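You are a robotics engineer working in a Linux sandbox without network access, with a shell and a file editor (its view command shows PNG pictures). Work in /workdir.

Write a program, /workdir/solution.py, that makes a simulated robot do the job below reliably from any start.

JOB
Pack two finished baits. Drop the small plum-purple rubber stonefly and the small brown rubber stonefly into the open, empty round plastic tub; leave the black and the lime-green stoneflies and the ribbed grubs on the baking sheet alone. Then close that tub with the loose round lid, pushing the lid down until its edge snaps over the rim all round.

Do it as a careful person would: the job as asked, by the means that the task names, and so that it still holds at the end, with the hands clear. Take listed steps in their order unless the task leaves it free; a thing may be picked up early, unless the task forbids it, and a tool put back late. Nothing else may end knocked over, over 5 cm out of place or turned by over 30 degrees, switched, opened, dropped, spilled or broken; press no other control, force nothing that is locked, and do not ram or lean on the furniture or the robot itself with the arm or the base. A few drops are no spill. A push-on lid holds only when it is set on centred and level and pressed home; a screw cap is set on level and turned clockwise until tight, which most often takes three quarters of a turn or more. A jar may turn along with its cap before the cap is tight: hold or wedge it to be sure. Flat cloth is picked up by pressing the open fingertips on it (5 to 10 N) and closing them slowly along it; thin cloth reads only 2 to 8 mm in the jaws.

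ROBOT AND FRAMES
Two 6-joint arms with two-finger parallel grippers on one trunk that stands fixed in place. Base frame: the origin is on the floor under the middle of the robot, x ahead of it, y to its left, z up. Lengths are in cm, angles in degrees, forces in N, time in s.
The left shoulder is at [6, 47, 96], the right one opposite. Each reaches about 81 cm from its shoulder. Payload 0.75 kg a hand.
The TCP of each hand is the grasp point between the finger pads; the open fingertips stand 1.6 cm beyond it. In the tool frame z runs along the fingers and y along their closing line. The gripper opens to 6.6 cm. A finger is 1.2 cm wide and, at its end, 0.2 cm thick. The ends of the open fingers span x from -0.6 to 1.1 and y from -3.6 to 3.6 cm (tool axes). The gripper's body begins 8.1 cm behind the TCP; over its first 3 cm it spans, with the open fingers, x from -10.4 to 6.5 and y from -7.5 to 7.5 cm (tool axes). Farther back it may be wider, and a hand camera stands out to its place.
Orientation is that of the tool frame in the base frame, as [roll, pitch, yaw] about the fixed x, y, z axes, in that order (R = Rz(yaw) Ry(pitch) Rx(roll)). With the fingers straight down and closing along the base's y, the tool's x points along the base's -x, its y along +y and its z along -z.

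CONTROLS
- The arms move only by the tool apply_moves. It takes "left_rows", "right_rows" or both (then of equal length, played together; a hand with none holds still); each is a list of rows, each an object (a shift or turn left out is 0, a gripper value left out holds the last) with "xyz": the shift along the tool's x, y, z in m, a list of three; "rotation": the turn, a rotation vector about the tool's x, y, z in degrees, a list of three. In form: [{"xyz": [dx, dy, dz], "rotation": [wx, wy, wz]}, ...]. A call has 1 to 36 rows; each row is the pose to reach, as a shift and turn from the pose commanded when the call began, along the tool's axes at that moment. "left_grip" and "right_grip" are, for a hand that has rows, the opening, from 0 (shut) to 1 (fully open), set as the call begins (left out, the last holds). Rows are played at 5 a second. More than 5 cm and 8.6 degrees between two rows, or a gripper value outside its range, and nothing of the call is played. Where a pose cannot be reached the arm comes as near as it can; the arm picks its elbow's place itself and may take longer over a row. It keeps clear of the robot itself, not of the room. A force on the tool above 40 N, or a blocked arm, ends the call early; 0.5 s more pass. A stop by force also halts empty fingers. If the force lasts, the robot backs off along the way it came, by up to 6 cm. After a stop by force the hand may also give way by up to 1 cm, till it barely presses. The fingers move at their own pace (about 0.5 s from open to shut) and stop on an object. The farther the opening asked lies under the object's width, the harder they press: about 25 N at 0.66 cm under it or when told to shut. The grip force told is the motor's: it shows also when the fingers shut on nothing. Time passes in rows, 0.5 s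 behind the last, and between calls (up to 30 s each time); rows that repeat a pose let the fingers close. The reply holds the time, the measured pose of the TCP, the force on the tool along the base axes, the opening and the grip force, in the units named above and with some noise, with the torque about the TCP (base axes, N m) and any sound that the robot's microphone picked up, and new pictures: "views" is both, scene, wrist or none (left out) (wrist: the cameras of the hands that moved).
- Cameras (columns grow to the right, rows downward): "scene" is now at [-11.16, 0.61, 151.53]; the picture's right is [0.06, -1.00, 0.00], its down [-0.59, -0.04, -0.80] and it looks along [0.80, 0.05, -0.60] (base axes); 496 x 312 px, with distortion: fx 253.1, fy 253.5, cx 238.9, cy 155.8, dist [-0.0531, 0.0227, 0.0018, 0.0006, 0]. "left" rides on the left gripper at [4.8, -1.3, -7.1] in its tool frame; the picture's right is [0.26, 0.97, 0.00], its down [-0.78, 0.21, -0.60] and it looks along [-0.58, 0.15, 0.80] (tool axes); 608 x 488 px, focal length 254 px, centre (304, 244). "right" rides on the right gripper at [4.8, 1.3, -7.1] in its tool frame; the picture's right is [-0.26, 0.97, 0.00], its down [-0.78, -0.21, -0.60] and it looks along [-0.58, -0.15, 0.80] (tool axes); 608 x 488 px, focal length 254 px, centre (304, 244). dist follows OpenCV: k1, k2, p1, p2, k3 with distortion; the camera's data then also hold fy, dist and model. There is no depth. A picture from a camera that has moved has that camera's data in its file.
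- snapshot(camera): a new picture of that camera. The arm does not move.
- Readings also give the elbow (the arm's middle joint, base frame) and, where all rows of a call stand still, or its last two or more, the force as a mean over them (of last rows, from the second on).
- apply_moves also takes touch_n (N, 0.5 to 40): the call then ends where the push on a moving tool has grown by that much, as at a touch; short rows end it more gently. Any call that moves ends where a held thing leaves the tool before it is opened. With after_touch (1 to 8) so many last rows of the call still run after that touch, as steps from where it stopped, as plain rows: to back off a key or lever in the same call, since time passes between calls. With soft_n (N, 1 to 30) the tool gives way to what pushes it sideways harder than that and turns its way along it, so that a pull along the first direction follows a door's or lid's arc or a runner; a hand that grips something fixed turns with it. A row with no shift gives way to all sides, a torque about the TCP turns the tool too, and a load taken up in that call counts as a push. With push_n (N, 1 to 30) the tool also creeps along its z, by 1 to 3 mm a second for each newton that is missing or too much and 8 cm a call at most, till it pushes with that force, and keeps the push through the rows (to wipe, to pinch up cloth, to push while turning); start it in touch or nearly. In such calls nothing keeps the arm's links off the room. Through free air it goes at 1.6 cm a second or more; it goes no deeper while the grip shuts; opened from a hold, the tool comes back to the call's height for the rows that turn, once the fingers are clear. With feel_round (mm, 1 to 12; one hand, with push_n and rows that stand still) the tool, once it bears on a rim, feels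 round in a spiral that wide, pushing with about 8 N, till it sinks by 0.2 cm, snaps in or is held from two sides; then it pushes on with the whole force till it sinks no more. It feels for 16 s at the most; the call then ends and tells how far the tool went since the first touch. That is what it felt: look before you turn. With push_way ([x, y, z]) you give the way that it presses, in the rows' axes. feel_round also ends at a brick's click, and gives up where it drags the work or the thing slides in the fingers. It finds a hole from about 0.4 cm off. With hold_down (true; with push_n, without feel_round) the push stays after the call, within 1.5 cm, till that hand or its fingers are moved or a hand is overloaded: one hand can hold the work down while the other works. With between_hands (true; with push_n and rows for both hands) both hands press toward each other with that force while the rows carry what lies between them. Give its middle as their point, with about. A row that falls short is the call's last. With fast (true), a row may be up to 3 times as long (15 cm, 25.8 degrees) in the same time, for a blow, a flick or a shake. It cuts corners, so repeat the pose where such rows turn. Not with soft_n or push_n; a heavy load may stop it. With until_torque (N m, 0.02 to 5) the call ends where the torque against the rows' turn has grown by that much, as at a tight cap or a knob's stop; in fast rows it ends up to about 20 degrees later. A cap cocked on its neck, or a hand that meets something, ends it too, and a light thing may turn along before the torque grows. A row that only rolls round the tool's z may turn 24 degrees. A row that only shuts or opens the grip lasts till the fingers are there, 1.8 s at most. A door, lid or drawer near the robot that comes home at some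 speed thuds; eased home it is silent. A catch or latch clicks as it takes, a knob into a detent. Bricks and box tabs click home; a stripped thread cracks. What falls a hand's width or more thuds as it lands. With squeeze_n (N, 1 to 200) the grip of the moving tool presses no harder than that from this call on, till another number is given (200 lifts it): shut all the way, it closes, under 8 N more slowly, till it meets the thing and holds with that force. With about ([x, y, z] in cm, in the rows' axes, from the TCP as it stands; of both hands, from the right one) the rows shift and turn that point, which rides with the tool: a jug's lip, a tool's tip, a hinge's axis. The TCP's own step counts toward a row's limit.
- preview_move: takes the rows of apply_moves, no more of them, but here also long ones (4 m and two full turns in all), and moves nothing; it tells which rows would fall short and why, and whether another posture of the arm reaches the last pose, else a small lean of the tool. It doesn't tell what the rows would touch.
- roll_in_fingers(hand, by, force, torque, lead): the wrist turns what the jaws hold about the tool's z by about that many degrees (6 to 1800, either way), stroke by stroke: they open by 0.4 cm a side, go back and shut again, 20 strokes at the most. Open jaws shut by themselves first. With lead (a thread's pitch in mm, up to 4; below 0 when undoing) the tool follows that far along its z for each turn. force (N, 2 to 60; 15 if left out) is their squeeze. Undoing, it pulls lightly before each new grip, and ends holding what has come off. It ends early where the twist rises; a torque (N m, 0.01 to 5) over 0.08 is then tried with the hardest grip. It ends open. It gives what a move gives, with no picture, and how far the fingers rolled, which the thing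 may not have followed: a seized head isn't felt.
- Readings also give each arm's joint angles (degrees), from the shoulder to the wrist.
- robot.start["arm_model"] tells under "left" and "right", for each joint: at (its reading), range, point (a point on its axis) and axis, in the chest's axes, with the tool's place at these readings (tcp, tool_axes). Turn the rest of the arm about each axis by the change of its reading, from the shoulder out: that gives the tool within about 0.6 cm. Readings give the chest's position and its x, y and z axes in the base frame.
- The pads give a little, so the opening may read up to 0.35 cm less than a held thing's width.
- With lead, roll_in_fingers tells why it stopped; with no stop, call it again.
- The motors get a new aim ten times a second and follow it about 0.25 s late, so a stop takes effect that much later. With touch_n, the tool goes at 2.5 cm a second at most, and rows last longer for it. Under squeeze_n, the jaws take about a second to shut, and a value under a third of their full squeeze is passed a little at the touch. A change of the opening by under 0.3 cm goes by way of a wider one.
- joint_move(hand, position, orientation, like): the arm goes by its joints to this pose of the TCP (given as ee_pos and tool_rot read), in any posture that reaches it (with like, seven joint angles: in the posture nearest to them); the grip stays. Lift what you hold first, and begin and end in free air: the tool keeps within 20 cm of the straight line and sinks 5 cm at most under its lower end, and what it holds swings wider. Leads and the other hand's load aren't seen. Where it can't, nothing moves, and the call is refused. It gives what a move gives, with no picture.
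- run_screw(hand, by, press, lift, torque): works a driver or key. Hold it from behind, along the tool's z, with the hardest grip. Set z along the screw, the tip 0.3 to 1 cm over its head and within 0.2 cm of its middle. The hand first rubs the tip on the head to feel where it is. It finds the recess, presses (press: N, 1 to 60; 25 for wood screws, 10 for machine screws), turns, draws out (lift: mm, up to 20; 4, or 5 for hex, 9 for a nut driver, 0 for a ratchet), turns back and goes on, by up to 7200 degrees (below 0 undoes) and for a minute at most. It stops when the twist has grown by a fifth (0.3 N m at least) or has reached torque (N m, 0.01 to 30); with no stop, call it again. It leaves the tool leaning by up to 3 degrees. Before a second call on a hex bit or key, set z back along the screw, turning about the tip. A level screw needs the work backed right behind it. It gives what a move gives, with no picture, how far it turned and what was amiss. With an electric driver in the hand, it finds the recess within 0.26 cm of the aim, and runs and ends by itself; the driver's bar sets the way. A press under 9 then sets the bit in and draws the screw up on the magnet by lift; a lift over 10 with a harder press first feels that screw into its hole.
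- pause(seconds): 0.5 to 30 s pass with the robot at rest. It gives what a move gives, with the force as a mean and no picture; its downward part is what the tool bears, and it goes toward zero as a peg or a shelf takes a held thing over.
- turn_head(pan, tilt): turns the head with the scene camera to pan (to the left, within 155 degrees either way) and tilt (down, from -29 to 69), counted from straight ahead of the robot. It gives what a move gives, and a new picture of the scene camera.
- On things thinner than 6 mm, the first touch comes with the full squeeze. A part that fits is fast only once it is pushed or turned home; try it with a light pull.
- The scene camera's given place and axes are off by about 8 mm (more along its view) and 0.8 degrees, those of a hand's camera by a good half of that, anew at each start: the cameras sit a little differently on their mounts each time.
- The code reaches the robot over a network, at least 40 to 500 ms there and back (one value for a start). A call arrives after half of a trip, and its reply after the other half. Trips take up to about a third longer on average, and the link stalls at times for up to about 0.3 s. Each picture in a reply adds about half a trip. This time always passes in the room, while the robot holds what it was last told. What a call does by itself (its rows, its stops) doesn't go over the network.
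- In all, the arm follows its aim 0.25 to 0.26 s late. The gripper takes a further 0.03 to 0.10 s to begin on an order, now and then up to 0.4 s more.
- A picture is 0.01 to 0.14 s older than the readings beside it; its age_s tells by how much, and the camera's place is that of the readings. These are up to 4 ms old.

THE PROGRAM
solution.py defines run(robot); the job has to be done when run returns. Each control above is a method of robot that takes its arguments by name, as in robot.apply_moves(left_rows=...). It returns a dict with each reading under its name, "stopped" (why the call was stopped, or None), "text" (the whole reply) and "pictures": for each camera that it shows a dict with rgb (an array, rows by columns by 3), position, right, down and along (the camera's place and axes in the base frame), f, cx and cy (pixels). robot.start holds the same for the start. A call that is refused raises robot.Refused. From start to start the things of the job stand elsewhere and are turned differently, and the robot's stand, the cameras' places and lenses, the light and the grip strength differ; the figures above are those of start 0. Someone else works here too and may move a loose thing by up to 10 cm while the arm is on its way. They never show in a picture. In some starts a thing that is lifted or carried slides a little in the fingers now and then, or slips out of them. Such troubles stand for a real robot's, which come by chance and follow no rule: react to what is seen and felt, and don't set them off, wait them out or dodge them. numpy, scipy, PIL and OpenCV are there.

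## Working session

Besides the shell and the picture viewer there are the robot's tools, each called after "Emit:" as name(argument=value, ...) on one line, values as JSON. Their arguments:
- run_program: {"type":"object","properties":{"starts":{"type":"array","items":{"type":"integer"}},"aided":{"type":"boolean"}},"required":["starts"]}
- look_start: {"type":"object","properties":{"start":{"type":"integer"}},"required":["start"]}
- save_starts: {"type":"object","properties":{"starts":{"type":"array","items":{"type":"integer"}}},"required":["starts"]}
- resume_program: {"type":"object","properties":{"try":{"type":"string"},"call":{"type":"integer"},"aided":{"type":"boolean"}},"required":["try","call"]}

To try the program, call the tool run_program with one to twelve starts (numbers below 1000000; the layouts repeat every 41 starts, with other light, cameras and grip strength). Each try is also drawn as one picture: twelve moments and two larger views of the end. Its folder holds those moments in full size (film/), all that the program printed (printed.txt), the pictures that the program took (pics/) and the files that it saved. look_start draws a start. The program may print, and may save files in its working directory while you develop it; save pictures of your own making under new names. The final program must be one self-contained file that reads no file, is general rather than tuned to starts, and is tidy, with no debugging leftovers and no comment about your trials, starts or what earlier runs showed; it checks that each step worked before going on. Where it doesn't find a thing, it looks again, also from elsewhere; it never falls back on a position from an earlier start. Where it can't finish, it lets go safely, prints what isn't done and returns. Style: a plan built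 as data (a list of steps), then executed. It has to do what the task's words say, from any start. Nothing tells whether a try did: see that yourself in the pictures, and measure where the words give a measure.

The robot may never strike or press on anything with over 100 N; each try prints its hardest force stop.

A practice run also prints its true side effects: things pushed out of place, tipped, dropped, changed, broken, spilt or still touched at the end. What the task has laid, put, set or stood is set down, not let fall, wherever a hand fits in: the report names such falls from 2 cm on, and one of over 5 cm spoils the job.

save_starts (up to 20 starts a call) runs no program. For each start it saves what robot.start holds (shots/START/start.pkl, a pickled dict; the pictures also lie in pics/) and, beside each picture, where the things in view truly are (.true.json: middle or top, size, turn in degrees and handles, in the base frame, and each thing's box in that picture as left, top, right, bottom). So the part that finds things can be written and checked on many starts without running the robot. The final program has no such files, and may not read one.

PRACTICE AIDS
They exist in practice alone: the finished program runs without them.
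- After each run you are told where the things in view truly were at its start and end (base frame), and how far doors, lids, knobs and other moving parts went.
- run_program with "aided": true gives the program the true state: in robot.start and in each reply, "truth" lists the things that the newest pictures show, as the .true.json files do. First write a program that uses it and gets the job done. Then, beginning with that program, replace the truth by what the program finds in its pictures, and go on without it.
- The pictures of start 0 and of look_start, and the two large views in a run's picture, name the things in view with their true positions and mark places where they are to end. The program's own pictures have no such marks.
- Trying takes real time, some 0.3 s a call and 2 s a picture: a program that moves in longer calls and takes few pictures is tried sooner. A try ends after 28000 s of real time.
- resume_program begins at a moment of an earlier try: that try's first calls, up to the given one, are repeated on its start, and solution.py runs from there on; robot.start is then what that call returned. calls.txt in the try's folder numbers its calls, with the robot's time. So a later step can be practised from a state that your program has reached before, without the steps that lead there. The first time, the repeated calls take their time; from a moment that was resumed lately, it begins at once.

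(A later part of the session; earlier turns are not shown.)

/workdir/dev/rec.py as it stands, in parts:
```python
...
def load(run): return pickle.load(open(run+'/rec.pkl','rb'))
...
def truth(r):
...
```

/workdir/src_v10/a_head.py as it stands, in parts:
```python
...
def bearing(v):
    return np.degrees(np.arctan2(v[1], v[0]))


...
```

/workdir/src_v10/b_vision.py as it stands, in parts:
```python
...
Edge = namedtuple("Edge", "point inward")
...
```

```bash
cd /workdir && sed -n 300,600p src/d_job.py; cat src/e_plan.py
```

```text
            if np.linalg.norm(miss) < 0.4 or not tries_left:
                break
            fly = fly._replace(place=fly.place + miss[2] * UP)  # the bench's height, as felt
            arm.lift_off(2.0)
        arm.grip(0.0, FLY_SQUEEZE)
        self.way_back = above, shifted(arm.pose, 0.5 * UP), shifted(arm.pose, UP)
        arm.lift_off(2.0)
        arm.go(above)
        self.check_hold(f"the {kind} stonefly", 0.15, 1.6)

    def check_hold(self, what, least, most):
        if not least < self.hand.opening < most:
            raise Trouble(f"{what} is not in the fingers")

    def see_tub(self, view):
        tub = find_round(view, TUB, self.tub, 12.0, 1.0, 4.0)
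        if tub is None:
            raise Trouble("the tub is no longer where it was")
        self.tub = tub.foot
        return tub

    def stand_over_tub(self, arms):
        """Stands one of the `arms` over the tub, and returns its picture from there."""
        for _ in range(3):
            aim = self.tub
            arm, pose = cheapest(tub_options(arms, aim), "reach the tub")
            self.bring(arm, backed(pose, LOOK_DISTANCE - 1))
            view = arm.look()
            if np.linalg.norm(self.see_tub(view).foot - aim) < 3.0:
                return view
        raise Trouble("the tub does not stay in its place")

    def look_into_tub(self, arms=None):
        self.packed = find_flies_in_tub(self.stand_over_tub(arms or self.arms), self.tub)

    def drop_fly(self, kind):
        """Takes the fly down into the tub, lets it go and sees that it lies there."""
        if kind in self.packed:
            return
        arm = self.hand
        self.stand_over_tub([arm])
        above = arm.pose
        entry, release = cheapest(release_options(arm, above.axes, self.tub, self.packed.values()),
                                  "reach into the tub")
        arm.settle(entry, 0.3)
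        arm.go(release, 1.0)
        self.check_hold(f"the {kind} stonefly", 0.15, 1.6)
        arm.grip(RELEASE_OPENING)
        self.way_back = None
        arm.go(entry, 1.0)
        arm.go(above)
        self.flies = [fly for fly in self.flies if fly.kind != kind]
        self.look_into_tub([arm])
        if kind not in self.packed:
            raise Trouble(f"the {kind} stonefly is not to be seen in the tub")

    def see_lid(self, radius=12.0, tilt_doubt=4.0):
        view = self.hand.look()
        lid = find_round(view, LID, self.lid, radius, 1.0, tilt_doubt)
        if lid is None:
            raise Trouble("the lid is no longer where it was")
        self.lid = lid.foot
        return view, lid

    def depth_of(self, place):
        return (place - self.edge.point) @ self.edge.inward

    def brink_places(self):
        """(cost, place) for the places at the bench's edge to which the lid can be slid."""
        inward = self.edge.inward
        for aside in span(16, 4):
            place = self.lid + (BRINK - self.depth_of(self.lid)) * inward + aside * np.cross(
                UP, inward)
            gap = (flat_distance(np.linspace(self.lid, place, 12)[1:], self.tub).min()
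                   - LID_RADIUS - TUB_FLOOR_RADIUS)
            yield (aside / 12) ** 2 + 3 * shortfall(gap, 4.0), place

    def slide_lid(self, shift, beyond):
        """Slides the lid under the fingertips, set down `beyond` cm past its middle."""
        arm, start = self.hand, self.lid + beyond * self.edge.inward + LID_HEIGHT * UP
        pose, = cheapest(slide_options(arm, start, shift, self.tub), "slide the lid")
        arm.travel(backed(pose, 7.0))
        arm.grip(SLIDE_OPENING)
        arm.settle(shifted(pose, 1.5 * UP), 0.4)
        arm.press(6, 2.4)
        arm.press(6, 0.6, shifted(arm.pose, shift))
        arm.lift_off(2.0)
        self.lid = self.lid + shift

    def slide_lid_near_edge(self):
        """Slides the lid toward a part of the edge from which a hand can take it to the tub."""
        if self.depth_of(self.lid) > NEAR_EDGE:
            self.stand_over_lid()
            _, _, place, _ = cheapest(carry_options(
                self.arms, list(self.brink_places()), self.tub, self.edge.inward), "take the lid")
            self.slide_lid(place + 5.0 * self.edge.inward - self.lid, -1.0)

    def slide_lid_over_edge(self):
        """Sees lid and edge in one close picture, then slides the lid till it hangs over."""
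        for _ in range(2):
            place = self.lid - self.depth_of(self.lid) * self.edge.inward
            arm, pose = cheapest(edge_options(self.arms, place, self.edge.inward), "see the edge")
            self.bring(arm, pose)
            view, lid = self.see_lid()
            view.level_by(lid)
            edge = find_front_edge(view, self.lid, bearing(self.edge.inward) + span(8, 1.0), 25)
            if edge is None or (self.lid - edge.point) @ edge.inward > NEAR_EDGE + 1:
                raise Trouble("the lid does not lie near the bench's edge")
            self.edge = edge
        for _ in range(4):
            if self.depth_of(self.lid) < BRINK + 0.7:
                return
            self.slide_lid((BRINK - self.depth_of(self.lid)) * edge.inward, 2.0)
            self.bring(arm, pose)
            self.see_lid()
        raise Trouble("the lid does not follow the fingers")

    def pinch_lid(self):
        """Brings the open jaws round the lid's edge by sight, shuts them and lifts it."""
        aim = self.lid
        arm, bend, _, yaw = cheapest(carry_options(
            self.arms, [(0, aim)], self.tub, self.edge.inward), "pinch the lid")
        self.bring(arm, overlooking(pinch_pose(arm.side, standing(aim), yaw)), bend)
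        _, lid = self.see_lid()
        if flat_distance(lid.foot, aim) > 5.0:
            raise Trouble("the lid has been moved")
        arm.settle(backed(pinch_pose(arm.side, lid, yaw), 3.0), 0.4)
        for _ in range(6):
            lid = fit_round(arm.look(), LID, lid, doubt(0.4, 0.4, 3.0))
            if lid.support < 0.5:
                raise Trouble("the lid is no longer where it was")
            pinch = pinch_pose(arm.side, lid, yaw)
            error = (pinch.tip - arm.pose.tip) @ pinch.axes
            if abs(error[2]) < 0.15 and np.hypot(*error[:2]) < 0.4:
                break
            arm.follow([pinch], 0.5, touch_n=25)
        else:
            raise Trouble("the fingers don't come to rest at the lid's edge")
        arm.grip(0.0)
        self.check_hold("the lid", 0.4, 1.6)
        self.held, rest = pinched_lid(arm.side), shifted(arm.pose, self.edge.inward)
        self.way_back = shifted(rest, 11 * UP), shifted(rest, 6 * UP), rest
        low = shifted(arm.pose, 1.8 * UP)
        free = flat_distance(self.lid, self.tub) - LID_RADIUS - TUB_RADIUS - 1.5
        inside = shifted(low, np.clip(free, 0, 5) * self.edge.inward)
        arm.follow([low, inside, shifted(inside, 9 * UP)])
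        self.see_held_lid()

    def see_held_lid(self):
        """Sees how the lid lies in the fingers; returns the picture with the lid masked."""
        arm = self.hand
        self.check_hold("the lid", 0.4, 1.6)
        view, pose = arm.look(), arm.pose
        fingers, view.hidden = view.hidden, np.zeros_like(view.hidden)
        lid = fit_held_lid(view, carried(self.held, pose), pose)
        for droop in (0, 10, 20, 30):
            if lid.support < 0.65:
                other = fit_held_lid(view, carried(pinched_lid(arm.side, droop), pose), pose)
                lid = max(lid, other, key=lambda fit: fit.support)
        self.held = in_hand(lid, pose)
        if lid.support < 0.45:
            raise Trouble("the lid does not lie well in the fingers")
        view.hidden = fingers
        view.hide(lid.foot + circles(sum(LID, ()), 30) @ tilt_to(lid.axis).T)
        return view

    def steer_lid(self, tub, yaw):
        """Takes the lid through the stages of hooking; returns the tub, if it stays in sight."""
        arm = self.hand
        for stage in HOOKING:
            arm.settle(hook_pose(arm.side, tub, yaw, self.held, stage), 0.25, stage[-1])
            tub = fit_round(self.see_held_lid(), TUB, tub, doubt(0.5, 0.5, 3.0))
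            if tub.support < 0.25:
                arm.go(shifted(arm.pose, 3 * UP), 1.0)
                return None
        return tub

    def hook_lid(self):
        """Dips the lid's far skirt behind the tub's rim and draws it back against it."""
        arm = self.hand
        for _ in range(4):
            aim = self.tub
            yaw, arrival = cheapest(hook_options(
                arm.side, arm.bend, aim, bearing(arm.pose.axes[:, 2])), "take the lid to the tub")
            arm.go(arrival)
            tub = self.see_tub(self.see_held_lid())
            tub = self.steer_lid(tub, yaw) if np.linalg.norm(tub.foot - aim) < 3.0 else None
            if tub:
                self.hooked = Hooking(arm, arm.bend, yaw, tub)
                return
        raise Trouble("the tub does not stay in its place")

    def let_lid_down(self):
        """The lower finger lowers the lid's near edge onto the rim and slips out."""
        arm, _, yaw, tub = self.hooked
        way = lowering_poses(arm.side, tub, yaw)
        self.way_back = None
        arm.grip(LOOSE_OPENING)
        for pose in way:
            arm.go(pose, 0.4)
        arm.go(overlooking(way[-1]))

    def sight_lid(self):
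        """Sees from the side how the lid lies on the tub."""
        arm, bend, yaw, tub = self.hooked
        pose, seat = sighting_pose(arm.side, tub.foot, yaw), tub.foot + SEAT_HEIGHT * tub.axis
        self.bring(arm, shifted(pose, 6 * UP), bend)
        arm.go(pose)
        view = arm.look()
        arm.go(shifted(pose, 6 * UP))
        lid = max((fit_round(view, LID, tub._replace(foot=seat + self.stray - drag * heading(yaw)),
                             doubt(1.0, 0.4, 4.0)) for drag in (-1, 1, 3)),
                  key=lambda fit: fit.support)
        if lid.support < 0.5:
            raise Trouble("the lid does not lie on the tub")
        self.lid, self.slope, self.stray = lid.foot, flat(lid.axis - tub.axis), flat(lid.foot - seat)

    def nudge_lid(self, way):
        """Pushes the lid on the tub a little along `way`."""
        arm, pose = cheapest(nudge_options(self.arms, self.lid, way), "nudge the lid")
        self.bring(arm, backed(pose, LOOK_DISTANCE))
        self.see_lid(5.0, 6.0)
        start, end = (nudge_pose(self.lid, way, pose.axes, advance) for advance in (-1.0, 1.3))
        arm.grip(PRESS_OPENING)
        arm.settle(shifted(start, 3 * UP), 0.4)
        arm.settle(start, 0.3, 1.0)
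        arm.follow([nudge_pose(self.lid, way, pose.axes, 0.0), end], 0.3)
        arm.follow([start, shifted(start, 3 * UP), backed(pose, LOOK_DISTANCE)], 1.0)

    def level_lid(self):
        """Pushes a cocked lid at its low side, till its skirt drops over the rim all round."""
        for _ in range(2):
            if np.degrees(np.linalg.norm(self.slope)) > LEVEL and not self.snapped:
                self.nudge_lid(-unit(self.slope))
                self.sight_lid()

    @property
    def snapped(self):
        return "snap" in self.link.heard

    def stand_over_lid(self):
        for _ in range(3):
            aim = self.lid
            self.hover_over(aim)
            self.see_lid()
            if np.linalg.norm(self.lid - aim) < 3.0:
                return self.hand
        raise Trouble("the lid does not stay in its place")

    def press_lid(self):
        """Presses the lid's middle and lets go, each time harder, till the snap is heard."""
        for force in PRESS_FORCES:
            arm = self.stand_over_lid()
            above = arm.pose
            arm.grip(PRESS_OPENING)
            arm.settle(touching(self.lid + (LID_HEIGHT + 1.3) * UP, above.axes), 0.3)
            arm.press(force, 3.0)
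            arm.lift_off(2.0)
            arm.go(above)
            if self.snapped:
                return
        raise Trouble("the lid did not snap")

    def return_tub(self):
        """Slides the closed tub back if it has strayed from its place."""
        if np.linalg.norm(self.stray) > STRAY:
            self.stand_over_lid()
            self.slide_lid(-self.stray, 0.0)

    def let_go(self):
        """Puts back what the working hand still holds, and draws the hand clear."""
        arm, way_back, self.way_back = self.hand, self.way_back, None
        if way_back and arm.opening > 0.15:
            above, low, rest = way_back
            arm.lift_off(max(BENCH + 9 - arm.pose.tip[2], 0.0))
            arm.travel(above, arm.bend)
            arm.go(low, 1.0)
            arm.grip(LOOSE_OPENING)
            arm.go(rest, 1.0)
        if arm.pose.tip[2] < BENCH + 9:
            arm.withdraw(4.0)
            arm.rise()
# ---------------------------------------------------------------- the plan

Step = namedtuple("Step", "name action arguments again")  # again: the step to go back to

PLAN = [
    Step("find the things", Job.survey, (), "find the things"),
    Step("look into the tub", Job.look_into_tub, (), "find the things"),
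    Step("pick up the plum stonefly", Job.pick_fly, ("plum",), "find the things"),
    Step("drop the plum stonefly", Job.drop_fly, ("plum",), "find the things"),
    Step("pick up the brown stonefly", Job.pick_fly, ("brown",), "find the things"),
    Step("drop the brown stonefly", Job.drop_fly, ("brown",), "find the things"),
    Step("slide the lid near the edge", Job.slide_lid_near_edge, (), "find the things"),
    Step("slide the lid over the edge", Job.slide_lid_over_edge, (), "find the things"),
    Step("pinch the lid", Job.pinch_lid, (), "find the things"),
    Step("hook the lid on the tub", Job.hook_lid, (), "find the things"),
    Step("let the lid down", Job.let_lid_down, (), "look at the lid"),
    Step("look at the lid", Job.sight_lid, (), "find the things"),
    Step("level the lid", Job.level_lid, (), "press the lid home"),
    Step("press the lid home", Job.press_lid, (), "look at the lid"),
    Step("leave the tub in its place", Job.return_tub, (), "look at the lid"),
]


def worked(name, action, *arguments):
    try:
        action(*arguments)
    except Trouble as trouble:
        print(f"{name}: {trouble}")
        return False
    return True


def run(robot):
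    job, names = Job(robot), [step.name for step in PLAN]
    failures, index = Counter(), 0
    while index < len(PLAN) and failures[names[index]] < ATTEMPTS:
        step = PLAN[index]
        if worked(step.name, step.action, job, *step.arguments):
            index += 1
            continue
        worked("let go", job.let_go)
        failures[step.name] += 1
        if failures[step.name] < ATTEMPTS:
            index = names.index(step.again)
    for arm in job.arms:
        worked("clear the hand", arm.park)
    print("not done: " + ", ".join(names[index:]) if index < len(PLAN) else "done")
```

```bash
cd /workdir && cat src/z_debug.py; cat dev/rec.py; cat dev/lg.sh; cat dev/t_fly.py; cat dev/fits.py; cat dev/sum.py; ls runs | tail -40
```

```text
# ---------------------------------------------------------------- DEBUG TAIL
import pickle, traceback, time as _time
np.set_printoptions(precision=2, suppress=True, linewidth=220)
_LOG = open('log.txt', 'w'); _REC = []; _S = dict(n=0, truth={}, step='', job=None)
def log(*a): print(*a, file=_LOG, flush=True)
def _truth(reply):
    T = {}
    for t in reply.get('truth') or []:
        n = t['name']
        if n in ('plum stonefly', 'brown stonefly'): T[n[:-9]] = t
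        elif n in ('tub lid', 'bait tub'):
            if t.get('yaw') == _S.get('fixed_yaw', 999): continue
            T.setdefault(n[-3:] + '_all', []).append(t)
    return T
def _tstr(reply):
    out = []
    for t in reply.get('truth') or []:
        n = t['name']
        if n in ('plum stonefly', 'brown stonefly'): out.append('%s%s y%d' % (n[:2], t['centre'], t.get('yaw', 0)))
        elif n in ('tub lid', 'bait tub'):
            z = t['centre'][2]
            if (n == 'bait tub' and z == 97.4 or n == 'tub lid' and z == 99.9) and not t.get('tilt'): continue
            out.append('%s%s t%s' % (n[-3:], t['centre'], t.get('tilt')))
    return ' '.join(out)
_call = Link.call
def call(self, control, **a):
    r = _call(self, control, **a); _S['n'] += 1
    side = a.get('hand') or ('left' if 'left_rows' in a else 'right' if 'right_rows' in a else a.get('camera'))
    extra = [l for l in r['text'].split('\n') if l.startswith(('heard', 'stopped')) or 'short' in l]
    if control in ('snapshot', 'turn_head'): log('#%d' % _S['n'], control, side, _tstr(r))
    elif side in SHOULDER:
        arm = [x for x in _S['job'].arms if x.side == side][0]
        o = {k: v for k, v in a.items() if k in ('push_n',) or k.endswith('_grip')}
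        log('#%d' % _S['n'], 't%.0f' % r['time'], side[0], 'jm' if control == 'joint_move' else 'r%d' % len(a[side + '_rows']), o or '', 'tip', arm.pose.tip, 'op', r[side + '_opening'], r[side + '_force'] if 'push_n' in a else '', 'q', arm.joints(arm.pose).round(), *extra)
    return r
Link.call = call
_go = Arm.go
def go(self, goal, *a, **k):
    _go(self, goal, *a, **k); log('     err', self.pose.tip - goal.tip, turn_vector(self.pose.axes @ goal.axes.T).round(1))
Arm.go = go
_look = Arm.look
def look(self):
    v = _look(self); _keep('look', v, (), {}); return v
Arm.look = look
def _png(view):
    if 'png' not in view.__dict__: view.png = cv2.imencode('.png', view.lens['rgb'])[1]
    return view.png
def _keep(name, view, a, k, out=None):
    job = _S['job']
    _REC.append(dict(f=name, n=_S['n'], step=_S['step'], side=job.hand.side, pose=tuple(job.hand.pose), opening=job.hand.opening, mount=job.hand.mount,
                     lens={x: y for x, y in view.lens.items() if x != 'rgb'}, position=view.position, axes=view.axes, 
                     png=_png(view), hidden=cv2.imencode('.png', view.hidden)[1], args=[tuple(x) if isinstance(x, tuple) else x for x in a], kw=k, out=tuple(out) if isinstance(out, tuple) else None, truth=job.link.reply.get('truth')))
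def _wrap(name, show):
    f = globals()[name]
    def g(*a, **k):
        t = _time.process_time(); r = f(*a, **k)
        view = a[0]; job = _S['job']
        log('   ', name, show(r), '%.1fs' % (_time.process_time() - t))
        if name != 'mount_offset': _keep(name, view, a[1:], k, r)
        return r
    globals()[name] = g
_wrap('find_flies', lambda r: ['%s %s y%.0f s%.2f' % (f.kind, f.place[:2].round(1), f.yaw, f.score) for f in r if f.place[0] > 28])
_wrap('find_flies_in_tub', lambda r: {k: str(p.round(1)) for k, p in r.items()})
_wrap('find_round', lambda r: r and 'ok')
_wrap('fit_round', lambda r: '%s axis %s sup %.2f' % (r.foot, np.degrees(r.axis[:2]).round(1), r.support))
_wrap('find_front_edge', lambda r: r and '%s %.1f' % (r.point, bearing(r.inward)))
_wrap('mount_offset', lambda r: r)
for _n in globals().get('_MORE', ()): _wrap(_n, lambda r: r)
_init = Job.__init__
def init(self, robot): _init(self, robot); _S['job'] = self
Job.__init__ = init
_sight = Job.sight_lid
def sight(self): _sight(self); log('    SLOPE', np.degrees(self.slope[:2]).round(1), 'stray', self.stray[:2].round(1))
Job.sight_lid = sight
PLAN = [s._replace(action=sight) if s.action is _sight else s for s in PLAN]
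def _step(step):
    def action(job, *a):
        _S['step'] = step.name; log('==', step.name)
        try: step.action(job, *a)
        except Trouble as e: log('!! TROUBLE', e); raise
    return step._replace(action=action)
PLAN = [_step(s) for s in PLAN]
_run = run
def run(robot):
    try: _run(robot)
    except Exception: log(traceback.format_exc()); print(traceback.format_exc()[-600:])
    finally: pickle.dump(_REC, open('rec.pkl', 'wb'))
import pickle,sys,time,json,os
exec(''.join(open('/workdir/src/'+f+'.py').read()+'\n' for f in('a_head','b_vision','c_arm','d_job')))
np.set_printoptions(precision=2,suppress=True,linewidth=200)
def load(run): return pickle.load(open(run+'/rec.pkl','rb'))
def view_of(r):
    v=View(dict(r['lens'],rgb=cv2.imdecode(r['png'],1)),r['position'],r['axes']); v.hidden=cv2.imdecode(r['hidden'],0); return v
def bgr(v): return np.ascontiguousarray(v.lens['rgb'][...,::-1])
def truth(r):
    T={}
    for t in r['truth'] or []:
        n=t['name']
        if n in('plum stonefly','brown stonefly'): T[n[:-9]]=t
        elif n in('tub lid','bait tub'):
            z=t['centre'][2]
            if (n=='bait tub' and z==97.4 or n=='tub lid' and z==99.9) and not t.get('tilt'): continue
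            T[n[-3:]]=t
    return T
def montage(ims,cols,scale,out='dev/a.png'):
    ims=[cv2.resize(i,None,fx=scale,fy=scale,interpolation=cv2.INTER_AREA if scale<1 else cv2.INTER_CUBIC) for i in ims]
    H=max(i.shape[0] for i in ims); W=max(i.shape[1] for i in ims); M=np.zeros((H*((len(ims)+cols-1)//cols),W*cols,3),np.uint8)
    for k,i in enumerate(ims): M[k//cols*H:k//cols*H+i.shape[0],k%cols*W:k%cols*W+i.shape[1]]=i
    cv2.imwrite(out,M)
def label(im,t): cv2.putText(im,str(t),(5,25),0,0.8,(0,255,255),2); return im
def overlay(v,shape,f,crop=True,zoom=2,text=''):
    im=cv2.resize(bgr(v),None,fx=zoom,fy=zoom,interpolation=cv2.INTER_CUBIC)
    uv=v.project(next(contours(v,shape,f.foot,f.axis)))
    P=lambda x:np.round(((x+0.5)*zoom-0.5)*8).astype(np.int32)
    for p in P(uv): cv2.circle(im,tuple(map(int,p)),6,(0,0,255),-1,cv2.LINE_AA,3)
    if crop:
        lo=np.maximum((uv.min(0)-15)*zoom,0).astype(int); hi=((uv.max(0)+15)*zoom).astype(int); im=im[lo[1]:hi[1],lo[0]:hi[0]].copy()
    return label(im,text)
def strip(ims,height=None,width=2000,out='dev/a.png'):
    if height: ims=[cv2.resize(i,(max(1,i.shape[1]*height//i.shape[0]),height),interpolation=cv2.INTER_AREA) for i in ims]
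    H=max(i.shape[0] for i in ims); rows=[[]]
    for i in ims:
        if sum(j.shape[1] for j in rows[-1])+i.shape[1]>width: rows.append([])
        rows[-1].append(i)
    W=max(sum(j.shape[1] for j in r) for r in rows); M=np.zeros((H*len(rows),W,3),np.uint8)
    for k,r in enumerate(rows):
        x=0
        for i in r: M[k*H:k*H+i.shape[0],x:x+i.shape[1]]=i; x+=i.shape[1]
    cv2.imwrite(out,M)
if __name__=='__main__':
    run,cols,scale=sys.argv[1],int(sys.argv[2]),float(sys.argv[3]); ns=list(map(int,sys.argv[4:])); ims={}
    for r in load(run):
        if r['n'] in ns and r['n'] not in ims:
            v=view_of(r); im=bgr(v)
            cv2.drawContours(im,cv2.findContours(v.hidden,cv2.RETR_LIST,cv2.CHAIN_APPROX_NONE)[0],-1,(0,255,0),1); ims[r['n']]=label(im,r['n'])
    montage(list(ims.values()),cols,scale)
#!/bin/bash
# compact log view: lg.sh RUN fromCall toCall
awk -v a=$2 -v b=$3 '/^#/{n=substr($1,2)+0} n>=a&&n<=b' $1/log.txt | grep -v '^     err\|find_round ok\|mount_offset' | sed -e 's/  */ /g; s/\[ /[/g; s/\. / /g; s/ q \[[^]]*\]//; s/ [0-9.]*s$//; s/, /,/g; s/snapshot [a-z]* */S /; s/fit_round/fit/; s/find_flies/ff/; s/ t[0-9]* \([lr]\) / \1 /; s/_grip.: \(....\)[0-9]*/ \1/; s/; the commanded.*//; s/stopped in row/STOP/' | tr -d "{}'" | cut -c1-${W:-150}
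import sys; sys.path.insert(0,'dev')
from rec import *
import glob
# usage: t_fly.py tub|bench|scene RUN...
mode=sys.argv[1]; ims=[]
for run in sys.argv[2:]:
    for r in load(run):
        if not r['f'].startswith('find_flies'): continue
        if r['f']!='find_flies': r['args']=[r['args'][0],6,True]
        in_tub=bool(r['kw'].get('in_tub') or (len(r['args'])>2 and r['args'][2])); scene='dist' in r['lens'] and r['lens']['dist'] is not None
        if mode!=('tub' if in_tub else 'scene' if scene else 'bench'): continue
        v=view_of(r); mid,half=r['args'][:2]; F=[Fly(k,p,0,1) for k,p in find_flies_in_tub(v,mid).items()] if in_tub else find_flies(v,mid,half); T=truth(r)
        print(run[5:],r['n'],' '.join('%s %.2f y%d e%s'%(f.kind[0],f.score,wrap(f.yaw-T.get(f.kind,{}).get('yaw',0),180),((f.place-T[f.kind]['centre'])[:2].round(1) if f.kind in T else '?')) for f in F if mode!='scene' or f.place[0]>28),'| T',' '.join(k[0] for k in('plum','brown') if k in T and np.linalg.norm((T[k]['centre']-mid)[:2])<half*(0.9 if in_tub else 1) and T[k]['centre'][2]<96))
        h=min(half,6); c=mid if in_tub or not F else F[0].place; h=h if in_tub else 3.5
        ax=span(h,h/110); P=(c+grid(ax,ax,[0.6 if in_tub else 0.4])).reshape(len(ax),-1,3); uv=v.project(P).astype(np.float32)
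        top=cv2.remap(bgr(v),uv[...,0],uv[...,1],cv2.INTER_LINEAR)
        for f in F:
            a,b=[((f.place+s*1.2*heading(f.yaw)-c)[1::-1]*110/h+110).astype(int) for s in(-1,1)]
            cv2.line(top,tuple(map(int,a)),tuple(map(int,b)),(0,255,0) if f.kind=='brown' else (255,255,0),1)
        cv2.putText(top,'%s %d'%(run[5:].replace('_start','/'),r['n']),(2,14),0,0.45,(0,255,255),1); ims.append(top)
strip(ims)
import sys; sys.path.insert(0,'dev')
from rec import *
run,cols,scale=sys.argv[1],int(sys.argv[2]),float(sys.argv[3]); ns=list(map(int,sys.argv[4:])); ims={}
for r in load(run):
    if r['n'] in ns:
        v=view_of(r)
        if r['n'] not in ims: ims[r['n']]=label(bgr(v),r['n'])
        if r['f']=='fit_round':
            f=Round(*r['out'])
            for p in v.project(next(contours(v,r['args'][0],f.foot,f.axis)))[::2]: cv2.circle(ims[r['n']],tuple(map(int,np.round(p*8))),6,(0,0,255),-1,cv2.LINE_AA,3)
        if r['f']=='find_front_edge' and r['out']:
            p,i=r['out']; a=v.project(p+np.cross(UP,i)*span(15,1)[:,None]).astype(np.int32); cv2.polylines(ims[r['n']],[a],False,(0,255,0),1)
crop=os.environ.get('CROP'); ims=list(ims.values())
if crop: a,b,c,d=map(int,crop.split(',')); ims=[label(i[b:d,a:c].copy(),n) for i,n in zip(ims,ns)]
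montage(ims,cols,scale)
import sys,re
for run in sys.argv[1:]:
    L=open(run+'/log.txt').read().split('\n'); step=''; out=[]; T0=None; rel=''; t=''; op=''; pend=False
    for l in L:
        if l.startswith('=='): step=l[3:]
        if l.startswith('!!'): out.append('<'+step[:14]+': '+l[11:75]+'>')
        m=re.match(r'#(\d+) t(\d+)',l)
        if m: t=m.group(2)
        m=re.search(r' op ([0-9.]+)',l)
        if m: op=m.group(1)
        if 'heard' in l: out.append('SNAP' if 'snap' in l[l.index('heard'):] else l[l.index('heard'):][:24])
        if "'push_n': 1" in l and step.startswith('press'): out.append('P')
        if 'SLOPE' in l: out.append(rel+' '+re.sub(' +',' ',l[10:]).replace('[ ','['))
        if 'snapshot' in l and step.startswith(('hook','look at','level','press','leave')):
            tt=re.search(r'tub(\[.*?\]) t(\d+)',l); d=re.search(r'lid(\[.*?\]) t(\d+)',l)
            if tt and d:
                T,Dd=eval(tt.group(1)),eval(d.group(1))
                if T0 is None: T0=T; out.append('op'+op)
                rel='%.1f,%.1f,%.1f/%s m%.1f'%(*(a-b for a,b in zip(Dd,T)),d.group(2),((T[0]-T0[0])**2+(T[1]-T0[1])**2)**.5)
    print(run[5:],'t'+t,*out,open(run+'/printed.txt').read().strip().split('\n')[-1][:40])
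040_start7
040_start8
041_start3
041_start43
041_start7
041_start8
042_start3
042_start43
042_start7
042_start8
043_start7
044_start43
045_start3
045_start43
045_start7
045_start8
046_start12
046_start13
046_start14
046_start15
046_start3
046_start8
047_start8
048_start43
049_start12
050_start8
051_start43
052_start8
053_start43
054_start7
055_start16
055_start17
055_start18
055_start19
055_start20
055_start21
055_start22
055_start23
055_start24
055_start25
```

```bash
cd /workdir && python3 dev/sum.py runs/055*; W=170 dev/lg.sh runs/055_start22 128 200
```

```text
055_start16 t234 <pick up the br: the brown stonefly is no longer where it was> <pick up the br: the brown stonefly is no longer where it was> <pick up the br: the brown stonefly is not to be seen> <pick up the br: the brown stonefly is no longer where it was> <pick up the br: the brown stonefly is no longer where it was> not done: pick up the brown stonefly, dr
055_start17 t448 <pick up the br: the brown stonefly is not to be seen> <pick up the br: the brown stonefly is not to be seen> <pick up the br: the brown stonefly is not to be seen> <pick up the br: the brown stonefly is not to be seen> <pick up the br: the brown stonefly is not to be seen> not done: pick up the brown stonefly, dr
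055_start18 t289 op0.76 0.1,0.0,2.7/0 m0.3 [-0.6 -0.2] stray [0.1 0.2] P SNAP done
055_start19 t266 op0.72 0.0,0.1,2.7/0 m1.2 [0.2 -1.1] stray [-1. 0.7] SNAP P done
055_start20 t279 <pick up the pl: the plum stonefly is no longer where it was> op0.73 0.0,0.0,2.7/0 m1.3 [-0.7 0.3] stray [-0.6 0.3] SNAP P done
055_start21 t353 <pick up the pl: the plum stonefly is no longer where it was> <pick up the br: the brown stonefly is no longer where it was> op0.74 0.0,0.0,2.7/0 m0.2 [-0.8 -0.2] stray [0. 0.2] SNAP P done
055_start22 t584 <pick up the br: the left arm was stopped: stopped in row 1 (left hand): the forc> <pick up the br: the left arm was stopped: stopped in row 1 (left hand): the forc> <pinch the lid: the lid is not in the fingers> <pinch the lid: the lid does not lie well in the fingers> heard: thud <slide the lid : no posture to look there> <slide the lid : no posture to look there> <slide the lid : no posture to look there> <slide the lid : no posture to look there> <find the thing: the tub, the lid or the bench's edge is not to be seen> <find the thing: the tub, the lid or the bench's edge is not to be seen> <slide the lid : no posture to look there> not done: slide the lid near the edge, s
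055_start23 t340 <pick up the pl: the plum stonefly is no longer where it was> op0.73 0.0,0.1,2.7/0 m0.6 [-0.9 -0.1] stray [-0.4 0.2] P SNAP done
055_start24 t324 <pick up the br: the brown stonefly is no longer where it was> <drop the brown: the brown stonefly is not to be seen in the tub> op0.76 0.1,0.0,2.7/0 m1.1 [-1.3 0. ] stray [-0.5 0.4] SNAP P done
055_start25 t277 <pick up the pl: the plum stonefly is no longer where it was> <drop the brown: the left arm was stopped: stopped in row 11 (left hand): the hel> op0.74 0.0,0.1,2.7/0 m1.1 [0.4 -1.6] stray [-0.8 1.1] SNAP P done
#128 l r7 tip [24.63 2.19 94.72] op 6.53
#129 S pl[30.9,13.3,94.7] y-55 tub[32.1,13.0,97.0] t0 br[32.5,11.1,95.1] y117 lid[28.8,-3.9,94.6] t0
 fit [31.24 -1.31 92.77] axis [1.3 -2.2] sup 0.98
#130 l r11 tip [28.11 0.33 94.34] op 6.53
#131 S pl[30.9,13.3,94.7] y-55 tub[32.1,13.0,97.0] t0 br[32.5,11.1,95.1] y117 lid[28.8,-3.9,94.6] t0
 fit [31.13 -1.55 92.99] axis [1.5 -1.9] sup 0.94
#132 l r4 tip [27.91 0.31 94.52] op 6.59
#133 S pl[30.9,13.3,94.7] y-55 tub[32.1,13.0,97.0] t0 br[32.5,11.1,95.1] y117 lid[28.8,-3.9,94.6] t0
 fit [31.14 -1.55 92.99] axis [1.5 -1.9] sup 0.99
#134 l r2 left 0.0 tip [27.78 0.4 92.82] op 3.04
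!! TROUBLE the lid is not in the fingers
#135 l r4 tip [27.19 0.17 93.14] op 2.99 STOP 3 (left hand): the force on the tool passed its limit at 54 N (the readings are from after the stop)
== find the things
#136 l r8 tip [27.86 0.16 110.04] op 2.99
#137 l jm tip [30.43 46.88 115 ] op 2.99
#138 l r4 tip [29.98 47.1 115.93] op 2.99
#139 turn_head None pl[30.8,13.3,94.7] y-55 tub[32.1,13.0,97.0] t0 br[32.5,11.1,95.1] y117 lid[45.4,15.5,94.6] t180
 fit [33.38 13.03 94 ] axis [-0 -0.] sup 0.72
 fit [47.96 15.65 94 ] axis [-0.1 -0 ] sup 0.87
 find_front_edge [27.27 16.01 94 ] -1.0
 ff []
== look into the tub
#140 l r18 tip [33.45 13.11 107.98] op 2.99
#141 l r2 left 1.0 tip [33.43 13.06 108.02] op 6.57
#142 S pl[30.8,13.3,94.7] y-55 tub[32.1,13.0,97.0] t0 br[32.5,11.1,95.1] y117 lid[45.4,15.5,94.6] t180
 fit [30.7 12.68 94.17] axis [3.2 2.4] sup 0.69
 ff_in_tub plum: [-1.1 0 0.7],brown: [0.2 -1.7 0.7]
== pick up the plum stonefly
== drop the plum stonefly
== pick up the brown stonefly
== drop the brown stonefly
== slide the lid near the edge
#143 l r9 tip [47.12 16.24 104.86] op 6.57
#144 S pl[30.8,13.3,94.7] y-55 tub[32.1,13.0,97.0] t0 br[32.5,11.1,95.1] y117 lid[45.4,15.5,94.6] t180
 fit [44.39 15.25 94.72] axis [3.7 3.4] sup 0.63
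#145 l r5 tip [43.62 15.78 105.61] op 6.57
#146 S pl[30.8,13.3,94.7] y-55 tub[32.1,13.0,97.0] t0 br[32.5,11.1,95.1] y117 lid[45.4,15.5,94.6] t180
 fit [44.33 15.01 94.5 ] axis [8.5 1.9] sup 0.93
#147 l r9 tip [42.77 16.48 102.5 ] op 6.57
#148 l r2 left 0.39 tip [42.81 16.57 102.51] op 2.61
#149 l r6 tip [43.26 14.71 97.28] op 2.61
#150 l r13 push_n: 6 tip [43.38 14.57 94.64] op 2.6 [5.5,-4.8,13.5]
#151 l r26 push_n: 6 tip [34.24 22.28 94.74] op 2.52 [12.9,-9.5,13.5]
#152 l r3 tip [33.41 22.92 94.92] op 2.59
#153 l r2 tip [33.41 22.92 96.42] op 2.59
#154 l jm tip [33.42 22.92 96.45] op 2.59
== slide the lid over the edge
#155 l r30 tip [27.1 22.76 105.78] op 2.59
#156 l r2 left 1.0 tip [27.11 22.75 105.8 ] op 6.58
#157 S pl[29.6,13.1,94.7] y-45 tub[30.9,13.0,97.0] t0 br[31.8,11.5,94.8] y115 lid[35.7,23.8,94.6] t180
 fit [34.27 22.99 93.91] axis [7.4 4.7] sup 0.62
 find_front_edge [24.67 23.15 93.91] -1.0
#158 l r3 tip [27.08 22.78 111.47] op 6.58
#159 l jm tip [26.99 23.7 111.59] op 6.58
#160 l r6 tip [26.98 23.7 105.18] op 6.58
#161 S pl[29.6,13.1,94.7] y-45 tub[30.9,13.0,97.0] t0 br[31.8,11.5,94.8] y115 lid[35.7,23.8,94.6] t180
 fit [34.17 23.06 93.93] axis [9 1.3] sup 0.79
 find_front_edge [24.37 23.23 93.93] -1.0
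#162 l r7 tip [36.12 23.12 102.04] op 6.58
#163 l r2 left 0.39 tip [36.28 23.08 102.07] op 2.58
#164 l r6 tip [36.14 23.03 96.5 ] op 2.58
#165 l r13 push_n: 6 tip [36.21 23.02 94.34] op 2.58 [-4.1,2.2,5.8]
#166 l r17 push_n: 6 tip [29.23 23.05 94.39] op 2.52 [14.1,-9.1,15.5]
#167 l r3 tip [28.45 23.43 94.91] op 2.6
#168 l r2 tip [28.5 23.34 96.18] op 2.6
#169 l jm tip [28.43 23.34 96.25] op 2.6
#170 l r7 tip [26.95 23.76 105.14] op 2.6
#171 l r2 left 1.0 tip [26.93 23.73 105.21] op 6.6
#172 S pl[29.6,13.1,94.7] y-45 tub[30.9,13.0,97.0] t0 br[31.8,11.5,94.8] y115 lid[28.4,24.1,94.6] t180
 fit [26.81 23.54 94.59] axis [6.1 -2 ] sup 0.94
== pinch the lid
#173 l r19 tip [30 47.03 116.01] op 6.6
#174 r r1 tip [30 -46.91 116.01] op 6.59
#175 r jm tip [20.32 17.83 111.01] op 6.59
#176 r r7 tip [20.03 19.81 103.63] op 6.59
#177 S pl[29.6,13.1,94.7] y-45 tub[30.9,13.0,97.0] t0 br[31.8,11.5,94.8] y115 lid[28.4,24.1,94.6] t180
 fit [29.39 23.76 93.11] axis [1 -0.6] sup 0.61
#178 r r7 tip [23.41 20.49 95.02] op 6.59
#179 S pl[29.6,13.1,94.7] y-45 tub[30.9,13.0,97.0] t0 br[31.8,11.5,94.8] y115 lid[28.4,24.1,94.6] t180
 fit [29.74 23.63 93.28] axis [2.4 -0.8] sup 0.75
#180 r r10 tip [26.46 21.8 95 ] op 6.59
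#181 S pl[29.6,13.1,94.7] y-45 tub[30.9,13.0,97.0] t0 br[31.8,11.5,94.8] y115 lid[28.4,24.1,94.6] t180
 fit [29.65 23.71 93.39] axis [2.2 -0.9] sup 0.78
#182 r r2 right 0.0 tip [26.47 21.89 94.77] op 0.62
#183 r r9 tip [26.54 21.89 105.38] op 0.62
#184 S pl[29.6,13.1,94.7] y-45 tub[30.9,13.0,97.0] t0 br[31.8,11.5,94.8] y115 lid[28.5,24.0,107.3] t166
 fit [29.67 23.46 103.67] axis [12.9 2.9] sup 0.29
 fit [29.67 23.46 103.67] axis [12.9 2.9] sup 0.29
 fit [29.67 23.46 103.67] axis [12.9 3 ] sup 0.29
 fit [29.47 23.36 103.19] axis [17.3 6.1] sup 0.28
 fit [29.42 23.36 103.11] axis [18.3 6.3] sup 0.28
!! TROUBLE the lid does not lie well in the fingers
#185 r jm tip [26.55 21.9 104.91] op 0.62
#186 r r5 tip [27.48 21.93 105.96] op 0.62
#187 r r10 tip [27.48 21.93 100.49] op 0.62
#188 r r2 right 0.54 tip [27.49 21.92 100.46] op 3.54
#189 r r9 tip [27.58 21.8 96 ] op 3.45
#190 r r4 tip [24.08 19.84 92.09] op 3.55
#191 r jm tip [24.08 19.76 91.72] op 3.55
#192 r r9 tip [24.07 18.28 108.02] op 3.55 heard: thud
== find the things
#193 r r1 tip [24.04 18.24 108.16] op 3.55
#194 r jm tip [30.64 -46.86 115.42] op 3.55
#195 r r4 tip [29.9 -47.24 116 ] op 3.55
#196 turn_head None pl[29.6,13.1,94.7] y-45 tub[30.9,13.0,97.0] t0 br[31.8,11.5,94.8] y115
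 fit [32.23 12.99 94 ] axis [-0.1 -0 ] sup 0.81
 fit [73.51 7.61 94 ] axis [-0 -0.] sup 0.29
 find_round None
#197 turn_head None pl[29.6,13.1,94.7] y-45 tub[30.9,13.0,97.0] t0 br[31.8,11.5,94.8] y115
 fit [32.01 13.05 94 ] axis [-0.1 -0 ] sup 0.81
 fit [75.85 7.31 94 ] axis [-0 -0.] sup 0.41
 find_front_edge [42.69 9.05 94 ] -3.0
 ff []
== look into the tub
#198 l r18 tip [32.13 13.16 108.06] op 6.6
#199 S pl[29.6,13.1,94.7] y-45 tub[30.9,13.0,97.0] t0 br[31.8,11.5,94.8] y115
 fit [29.43 12.68 94.21] axis [2.9 2.1] sup 0.69
 ff_in_tub plum: [-1 -0.3 0.7],brown: [0.7 -1.3 0.7]
== pick up the plum stonefly
== drop the plum stonefly
== pick up the brown stonefly
== drop the brown stonefly
== slide the lid near the edge
!! TROUBLE no posture to look there
== find the things
#200 l r17 tip [30.09 47.05 115.86] op 6.6
```

View /workdir/start0/pics/000_scene.png

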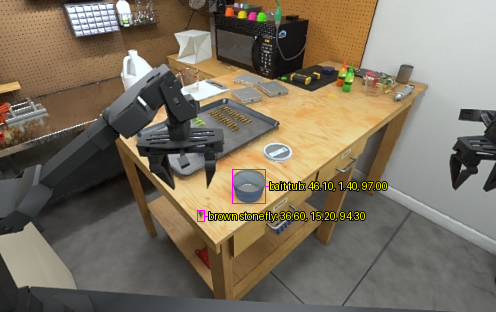

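```bash
cd /workdir && cat > dev/t_brink.py <<'E'
import sys; sys.path.insert(0,'dev')
from rec import *
import glob
for run in sorted(sum([glob.glob('runs/%s*'%p) for p in sys.argv[1:]],[])):
    if not os.path.exists(run+'/rec.pkl'): continue
    R=load(run); T0=None; edge=None; lid=None; out=[]
    for r in R:
        T=truth(r)
        if T0 is None and 'lid' in T: T0=np.array(T['lid']['centre'])
        if r['step']=='slide the lid over the edge':
            if r['f']=='fit_round' and r['out']: lid=r['out'][0]; tl=np.array(T['lid']['centre']) if 'lid' in T else None; ax=r['out'][1]; sup=r['out'][2]; n=r['n']
            if r['f']=='find_front_edge' and r['out']:
                edge=Edge(*r['out']); out.append('E%d %.1f(%+.1f) y%.0f'%(n,(lid-edge.point)@edge.inward,(lid-edge.point)@edge.inward-(tl[0]-T0[0]+16.9),bearing(edge.inward)))
            elif r['f']=='fit_round' and edge is not None and tl is not None and (lid-edge.point)@edge.inward<4.5:
                out.append('L%d %.1f(%+.1f) true %.1f'%(n,(lid-edge.point)@edge.inward,(lid-edge.point)@edge.inward-(tl[0]-T0[0]+16.9),tl[0]-T0[0]+16.9))
        if r['step']=='pinch the lid' and edge is not None:
            out.append('%s skew %.0f'%(r['side'][0],bearing(r['pose'][1][:,2]))); break
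    if out: print(run[5:],*out,sep=' | ')
E
python3 dev/t_brink.py 03 04 055 2>&1 | tail -50
```

```text
030_start0 | E122 7.1(-3.5) y45 | L135 2.4(-5.3) true 7.7 | E135 2.9(-4.8) y45 | r skew 54
030_start10 | E81 8.6(-0.9) y2 | L92 3.0(-1.0) true 4.0 | E92 4.5(+0.5) y2 | L103 2.9(+0.5) true 2.4 | E103 3.4(+1.0) y1 | L114 3.0(+1.0) true 2.0 | E114 3.2(+1.2) y1 | l skew -29
030_start7 | E76 7.3(-0.8) y2 | L87 3.0(-0.9) true 3.9 | E87 4.3(+0.4) y2 | L98 3.1(+0.5) true 2.6 | E98 1.7(-0.9) y2 | r skew 2
030_start8 | E70 9.4(-0.9) y4 | L81 3.1(-1.1) true 4.2 | E81 5.0(+0.8) y2 | L92 3.1(+0.8) true 2.3 | E92 1.3(-1.0) y3 | l skew -27
034_start3 | E18 7.7(-0.9) y-2 | L29 3.2(-0.9) true 4.1 | E29 4.3(+0.2) y-2 | L40 3.3(+0.2) true 3.1 | E40 3.9(+0.8) y-3 | L51 3.2(+0.8) true 2.4 | E51 3.4(+1.0) y-3 | L62 3.0(+1.0) true 2.0 | E62 3.1(+1.1) y-3 | l skew -33
034_start7 | E18 7.3(-0.8) y2 | L29 3.0(-0.9) true 3.9 | E29 4.4(+0.5) y2 | L40 3.2(+0.5) true 2.7 | E40 1.8(-0.9) y2 | r skew 2
034_start8 | E18 9.3(-0.9) y4 | L29 3.1(-1.0) true 4.1 | E29 3.2(-0.9) y3 | r skew 13
035_start2 | E18 6.7(-0.9) y2 | L29 2.8(-0.9) true 3.7 | E29 3.0(-0.7) y1 | L40 2.6(-0.7) true 3.3 | E40 2.6(-0.7) y1 | l skew -19
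035_start3 | E18 8.0(-0.8) y-2 | L29 3.0(-0.7) true 3.7 | E29 2.9(-0.8) y-3 | l skew -23
035_start7 | E18 7.6(-0.8) y2 | L29 2.7(-0.8) true 3.5 | E29 2.5(-1.0) y3 | r skew 3
035_start8 | E18 9.1(-0.9) y4 | L29 2.6(-1.0) true 3.6 | E29 3.8(+0.2) y-4 | L40 2.6(+0.1) true 2.5 | L47 2.6(+0.1) true 2.5 | E47 1.7(-0.8) y4 | r skew 14
035_start9 | E18 8.0(-0.8) y3 | L29 2.6(-0.8) true 3.4 | E29 2.6(-0.8) y3 | l skew -17
037_start0 | E19 12.2(-3.9) y38 | E21 12.2(-3.9) y37 | L34 3.0(-6.1) true 9.1 | r skew 17
037_start2 | E18 7.0(-0.9) y2 | E20 7.0(-0.9) y2 | L31 3.2(-1.0) true 4.2 | l skew -18
037_start3 | E18 8.3(-0.8) y-3 | E20 8.2(-0.9) y-2 | L31 3.4(-1.0) true 4.4 | l skew -22
037_start7 | E18 7.6(-0.8) y2 | E20 7.6(-0.8) y2 | L31 3.4(-0.8) true 4.2 | r skew 2
037_start8 | E18 9.4(-0.9) y4 | E20 9.4(-0.9) y4 | L31 3.5(-0.9) true 4.4 | r skew 14
037_start9 | E18 8.3(-0.9) y3 | E20 8.3(-0.9) y3 | L31 3.2(-1.0) true 4.2 | l skew -17
040_start0 | E20 8.5(-3.3) y45 | E22 8.6(-3.2) y45 | L34 3.1(-5.0) true 8.1 | r skew 55
040_start11 | E18 8.1(-0.9) y-1 | E20 8.1(-0.9) y-1 | L31 3.2(-1.0) true 4.2 | l skew -21
040_start3 | E18 8.2(-0.8) y-3 | E20 8.2(-0.8) y-3 | L31 3.2(-0.8) true 4.0 | l skew -23
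040_start43 | E20 9.7(-0.9) y3 | E22 9.8(-0.8) y2 | L33 3.4(-0.8) true 4.2 | l skew -18
040_start7 | E18 7.7(-0.9) y2 | E20 7.7(-0.9) y2 | L31 3.2(-0.9) true 4.1 | r skew 2
040_start8 | E18 9.4(-0.9) y3 | E20 9.4(-0.9) y3 | L31 3.4(-0.9) true 4.3 | l skew -27
041_start3 | E19 7.5(-0.8) y-3 | E21 7.5(-0.8) y-3 | L32 2.9(-0.9) true 3.8 | l skew -23
041_start43 | E21 8.8(-0.9) y2 | E23 8.8(-0.9) y3 | L34 2.8(-1.0) true 3.8 | l skew -17
041_start7 | E18 7.0(-1.0) y2 | E20 7.1(-0.9) y2 | L31 2.8(-0.9) true 3.7 | r skew 2
041_start8 | E18 8.6(-0.9) y3 | E20 8.7(-0.8) y3 | L31 2.7(-0.9) true 3.6 | l skew -27
042_start3 | E18 7.5(-0.8) y-3 | E20 7.5(-0.8) y-3 | L31 2.7(-0.9) true 3.6 | l skew -23
042_start43 | E20 9.0(-0.9) y2 | E22 8.9(-1.0) y3 | L33 2.7(-1.1) true 3.8 | l skew -17
042_start7 | E18 7.0(-0.9) y2 | E20 7.0(-0.9) y2 | L31 2.7(-0.9) true 3.6 | r skew 2
042_start8 | E18 9.0(-0.9) y3 | E20 9.0(-0.9) y3 | L31 2.9(-1.0) true 3.9 | r skew 13
045_start3 | E18 7.5(-0.9) y-3 | E20 7.5(-0.9) y-3 | L31 2.7(-1.0) true 3.7 | l skew -23
045_start43 | E20 8.9(-0.9) y2 | E22 8.9(-0.9) y3 | L33 2.9(-1.0) true 3.9 | l skew -17
045_start7 | E18 7.1(-0.9) y2 | E20 7.1(-0.9) y2 | L31 2.7(-0.9) true 3.6 | r skew 2
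045_start8 | E19 8.9(-0.9) y3 | E21 8.9(-0.9) y3 | L32 2.9(-0.9) true 3.8 | r skew 13
046_start12 | E18 8.5(-0.9) y0 | E20 8.5(-0.9) y0 | L31 2.7(-0.9) true 3.6 | l skew -30
046_start13 | E18 6.2(-0.8) y-2 | E20 6.2(-0.8) y-2 | L31 2.6(-0.9) true 3.5 | l skew -32
046_start14 | E20 4.5(-0.8) y-3 | L22 4.4(-0.9) true 5.3 | E22 4.4(-0.9) y-3 | L33 2.7(-0.9) true 3.6 | l skew -23
046_start15 | E19 7.6(-0.8) y-1 | E21 7.6(-0.8) y-1 | L32 2.6(-0.8) true 3.4 | l skew -21
046_start3 | E18 7.5(-0.9) y-3 | E20 7.5(-0.9) y-3 | L31 2.6(-0.9) true 3.5 | l skew -23
046_start8 | E18 8.8(-0.9) y3 | E20 8.8(-0.9) y3 | L31 2.9(-0.9) true 3.8 | r skew 13
055_start18 | E83 9.6(-0.8) y-4 | E85 9.5(-0.9) y-4 | L96 2.5(-1.0) true 3.5 | l skew -34
055_start19 | E73 9.5(-0.9) y1 | E75 9.5(-0.9) y1 | L86 3.1(-0.9) true 4.0 | L97 2.8(-0.9) true 3.7 | l skew -29
055_start20 | E88 9.4(-0.9) y1 | E90 9.3(-1.0) y1 | L101 2.8(-1.1) true 3.9 | l skew -29
055_start21 | E110 6.4(-0.8) y3 | E112 6.3(-0.9) y3 | L123 2.4(-1.0) true 3.4 | l skew -27
055_start22 | E108 9.7(-0.9) y0 | E110 9.7(-0.9) y0 | L121 2.7(-1.0) true 3.7 | l skew -30
055_start23 | E89 9.7(-0.9) y-1 | E91 9.8(-0.8) y-2 | L102 2.5(-0.9) true 3.4 | l skew -32
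055_start24 | E92 10.3(-0.8) y-3 | E94 10.3(-0.8) y-3 | L105 3.0(-0.9) true 3.9 | l skew -33
055_start25 | E82 7.3(-0.9) y-4 | E84 7.3(-0.9) y-4 | L95 2.7(-1.0) true 3.7 | l skew -24
```

```bash
cd /workdir && python3 dev/fits.py runs/055_start22 2 1.3 110 121 127 133; W=170 dev/lg.sh runs/055_start22 108 128
```

```text
#108 S pl[30.9,13.3,94.7] y-55 tub[32.1,13.0,97.0] t0 br[32.5,11.1,95.1] y117 lid[35.7,-3.8,94.6] t0
 fit [35.11 -3.73 93.6 ] axis [1.7 -0.9] sup 0.94
 find_front_edge [25.41 -3.73 93.6 ] 0.0
#109 r r4 tip [29.09 -4.27 105.42] op 6.6
#110 S pl[30.9,13.3,94.7] y-55 tub[32.1,13.0,97.0] t0 br[32.5,11.1,95.1] y117 lid[35.7,-3.8,94.6] t0
 fit [35.1 -3.75 93.59] axis [1.9 -1.1] sup 0.97
 find_front_edge [25.4 -3.75 93.59] 0.0
#111 r r15 tip [36.45 -3.98 101.54] op 6.6
#112 r r2 right 0.39 tip [36.56 -3.93 101.51] op 2.6
#113 r r7 tip [37.13 -3.63 96.08] op 2.6
#114 r r13 push_n: 6 tip [37.2 -3.62 95.39] op 2.57 [-4.0,-5.8,5.5]
#115 r r17 push_n: 6 tip [30.68 -3.63 95.37] op 2.57 [13.7,15.4,12.8]
#116 r r3 tip [29.79 -3.79 96.28] op 2.6
#117 r r2 tip [29.83 -3.69 97.36] op 2.6
#118 r jm tip [29.78 -3.65 97.2 ] op 2.6
#119 r r15 tip [29.16 -4.36 105.64] op 2.6
#120 r r2 right 1.0 tip [29.11 -4.33 105.71] op 6.59
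#121 S pl[30.9,13.3,94.7] y-55 tub[32.1,13.0,97.0] t0 br[32.5,11.1,95.1] y117 lid[28.8,-3.9,94.6] t0
 fit [28.12 -3.84 93.91] axis [2.1 -0.9] sup 0.90
== pinch the lid
#122 r r21 tip [29.95 -46.86 115.83] op 6.59
#123 l r1 tip [30.13 47.13 115.9 ] op 2.66
#124 l jm tip [21.46 -0.02 111.94] op 2.66
#125 l r7 tip [21.31 0.08 102.8 ] op 2.66
#126 l r2 left 1.0 tip [21.29 0.07 102.72] op 6.53
#127 S pl[30.9,13.3,94.7] y-55 tub[32.1,13.0,97.0] t0 br[32.5,11.1,95.1] y117 lid[28.8,-3.9,94.6] t0
 fit [30.63 -1.13 92.29] axis [2.1 -2.5] sup 0.59
#128 l r7 tip [24.63 2.19 94.72] op 6.53
```

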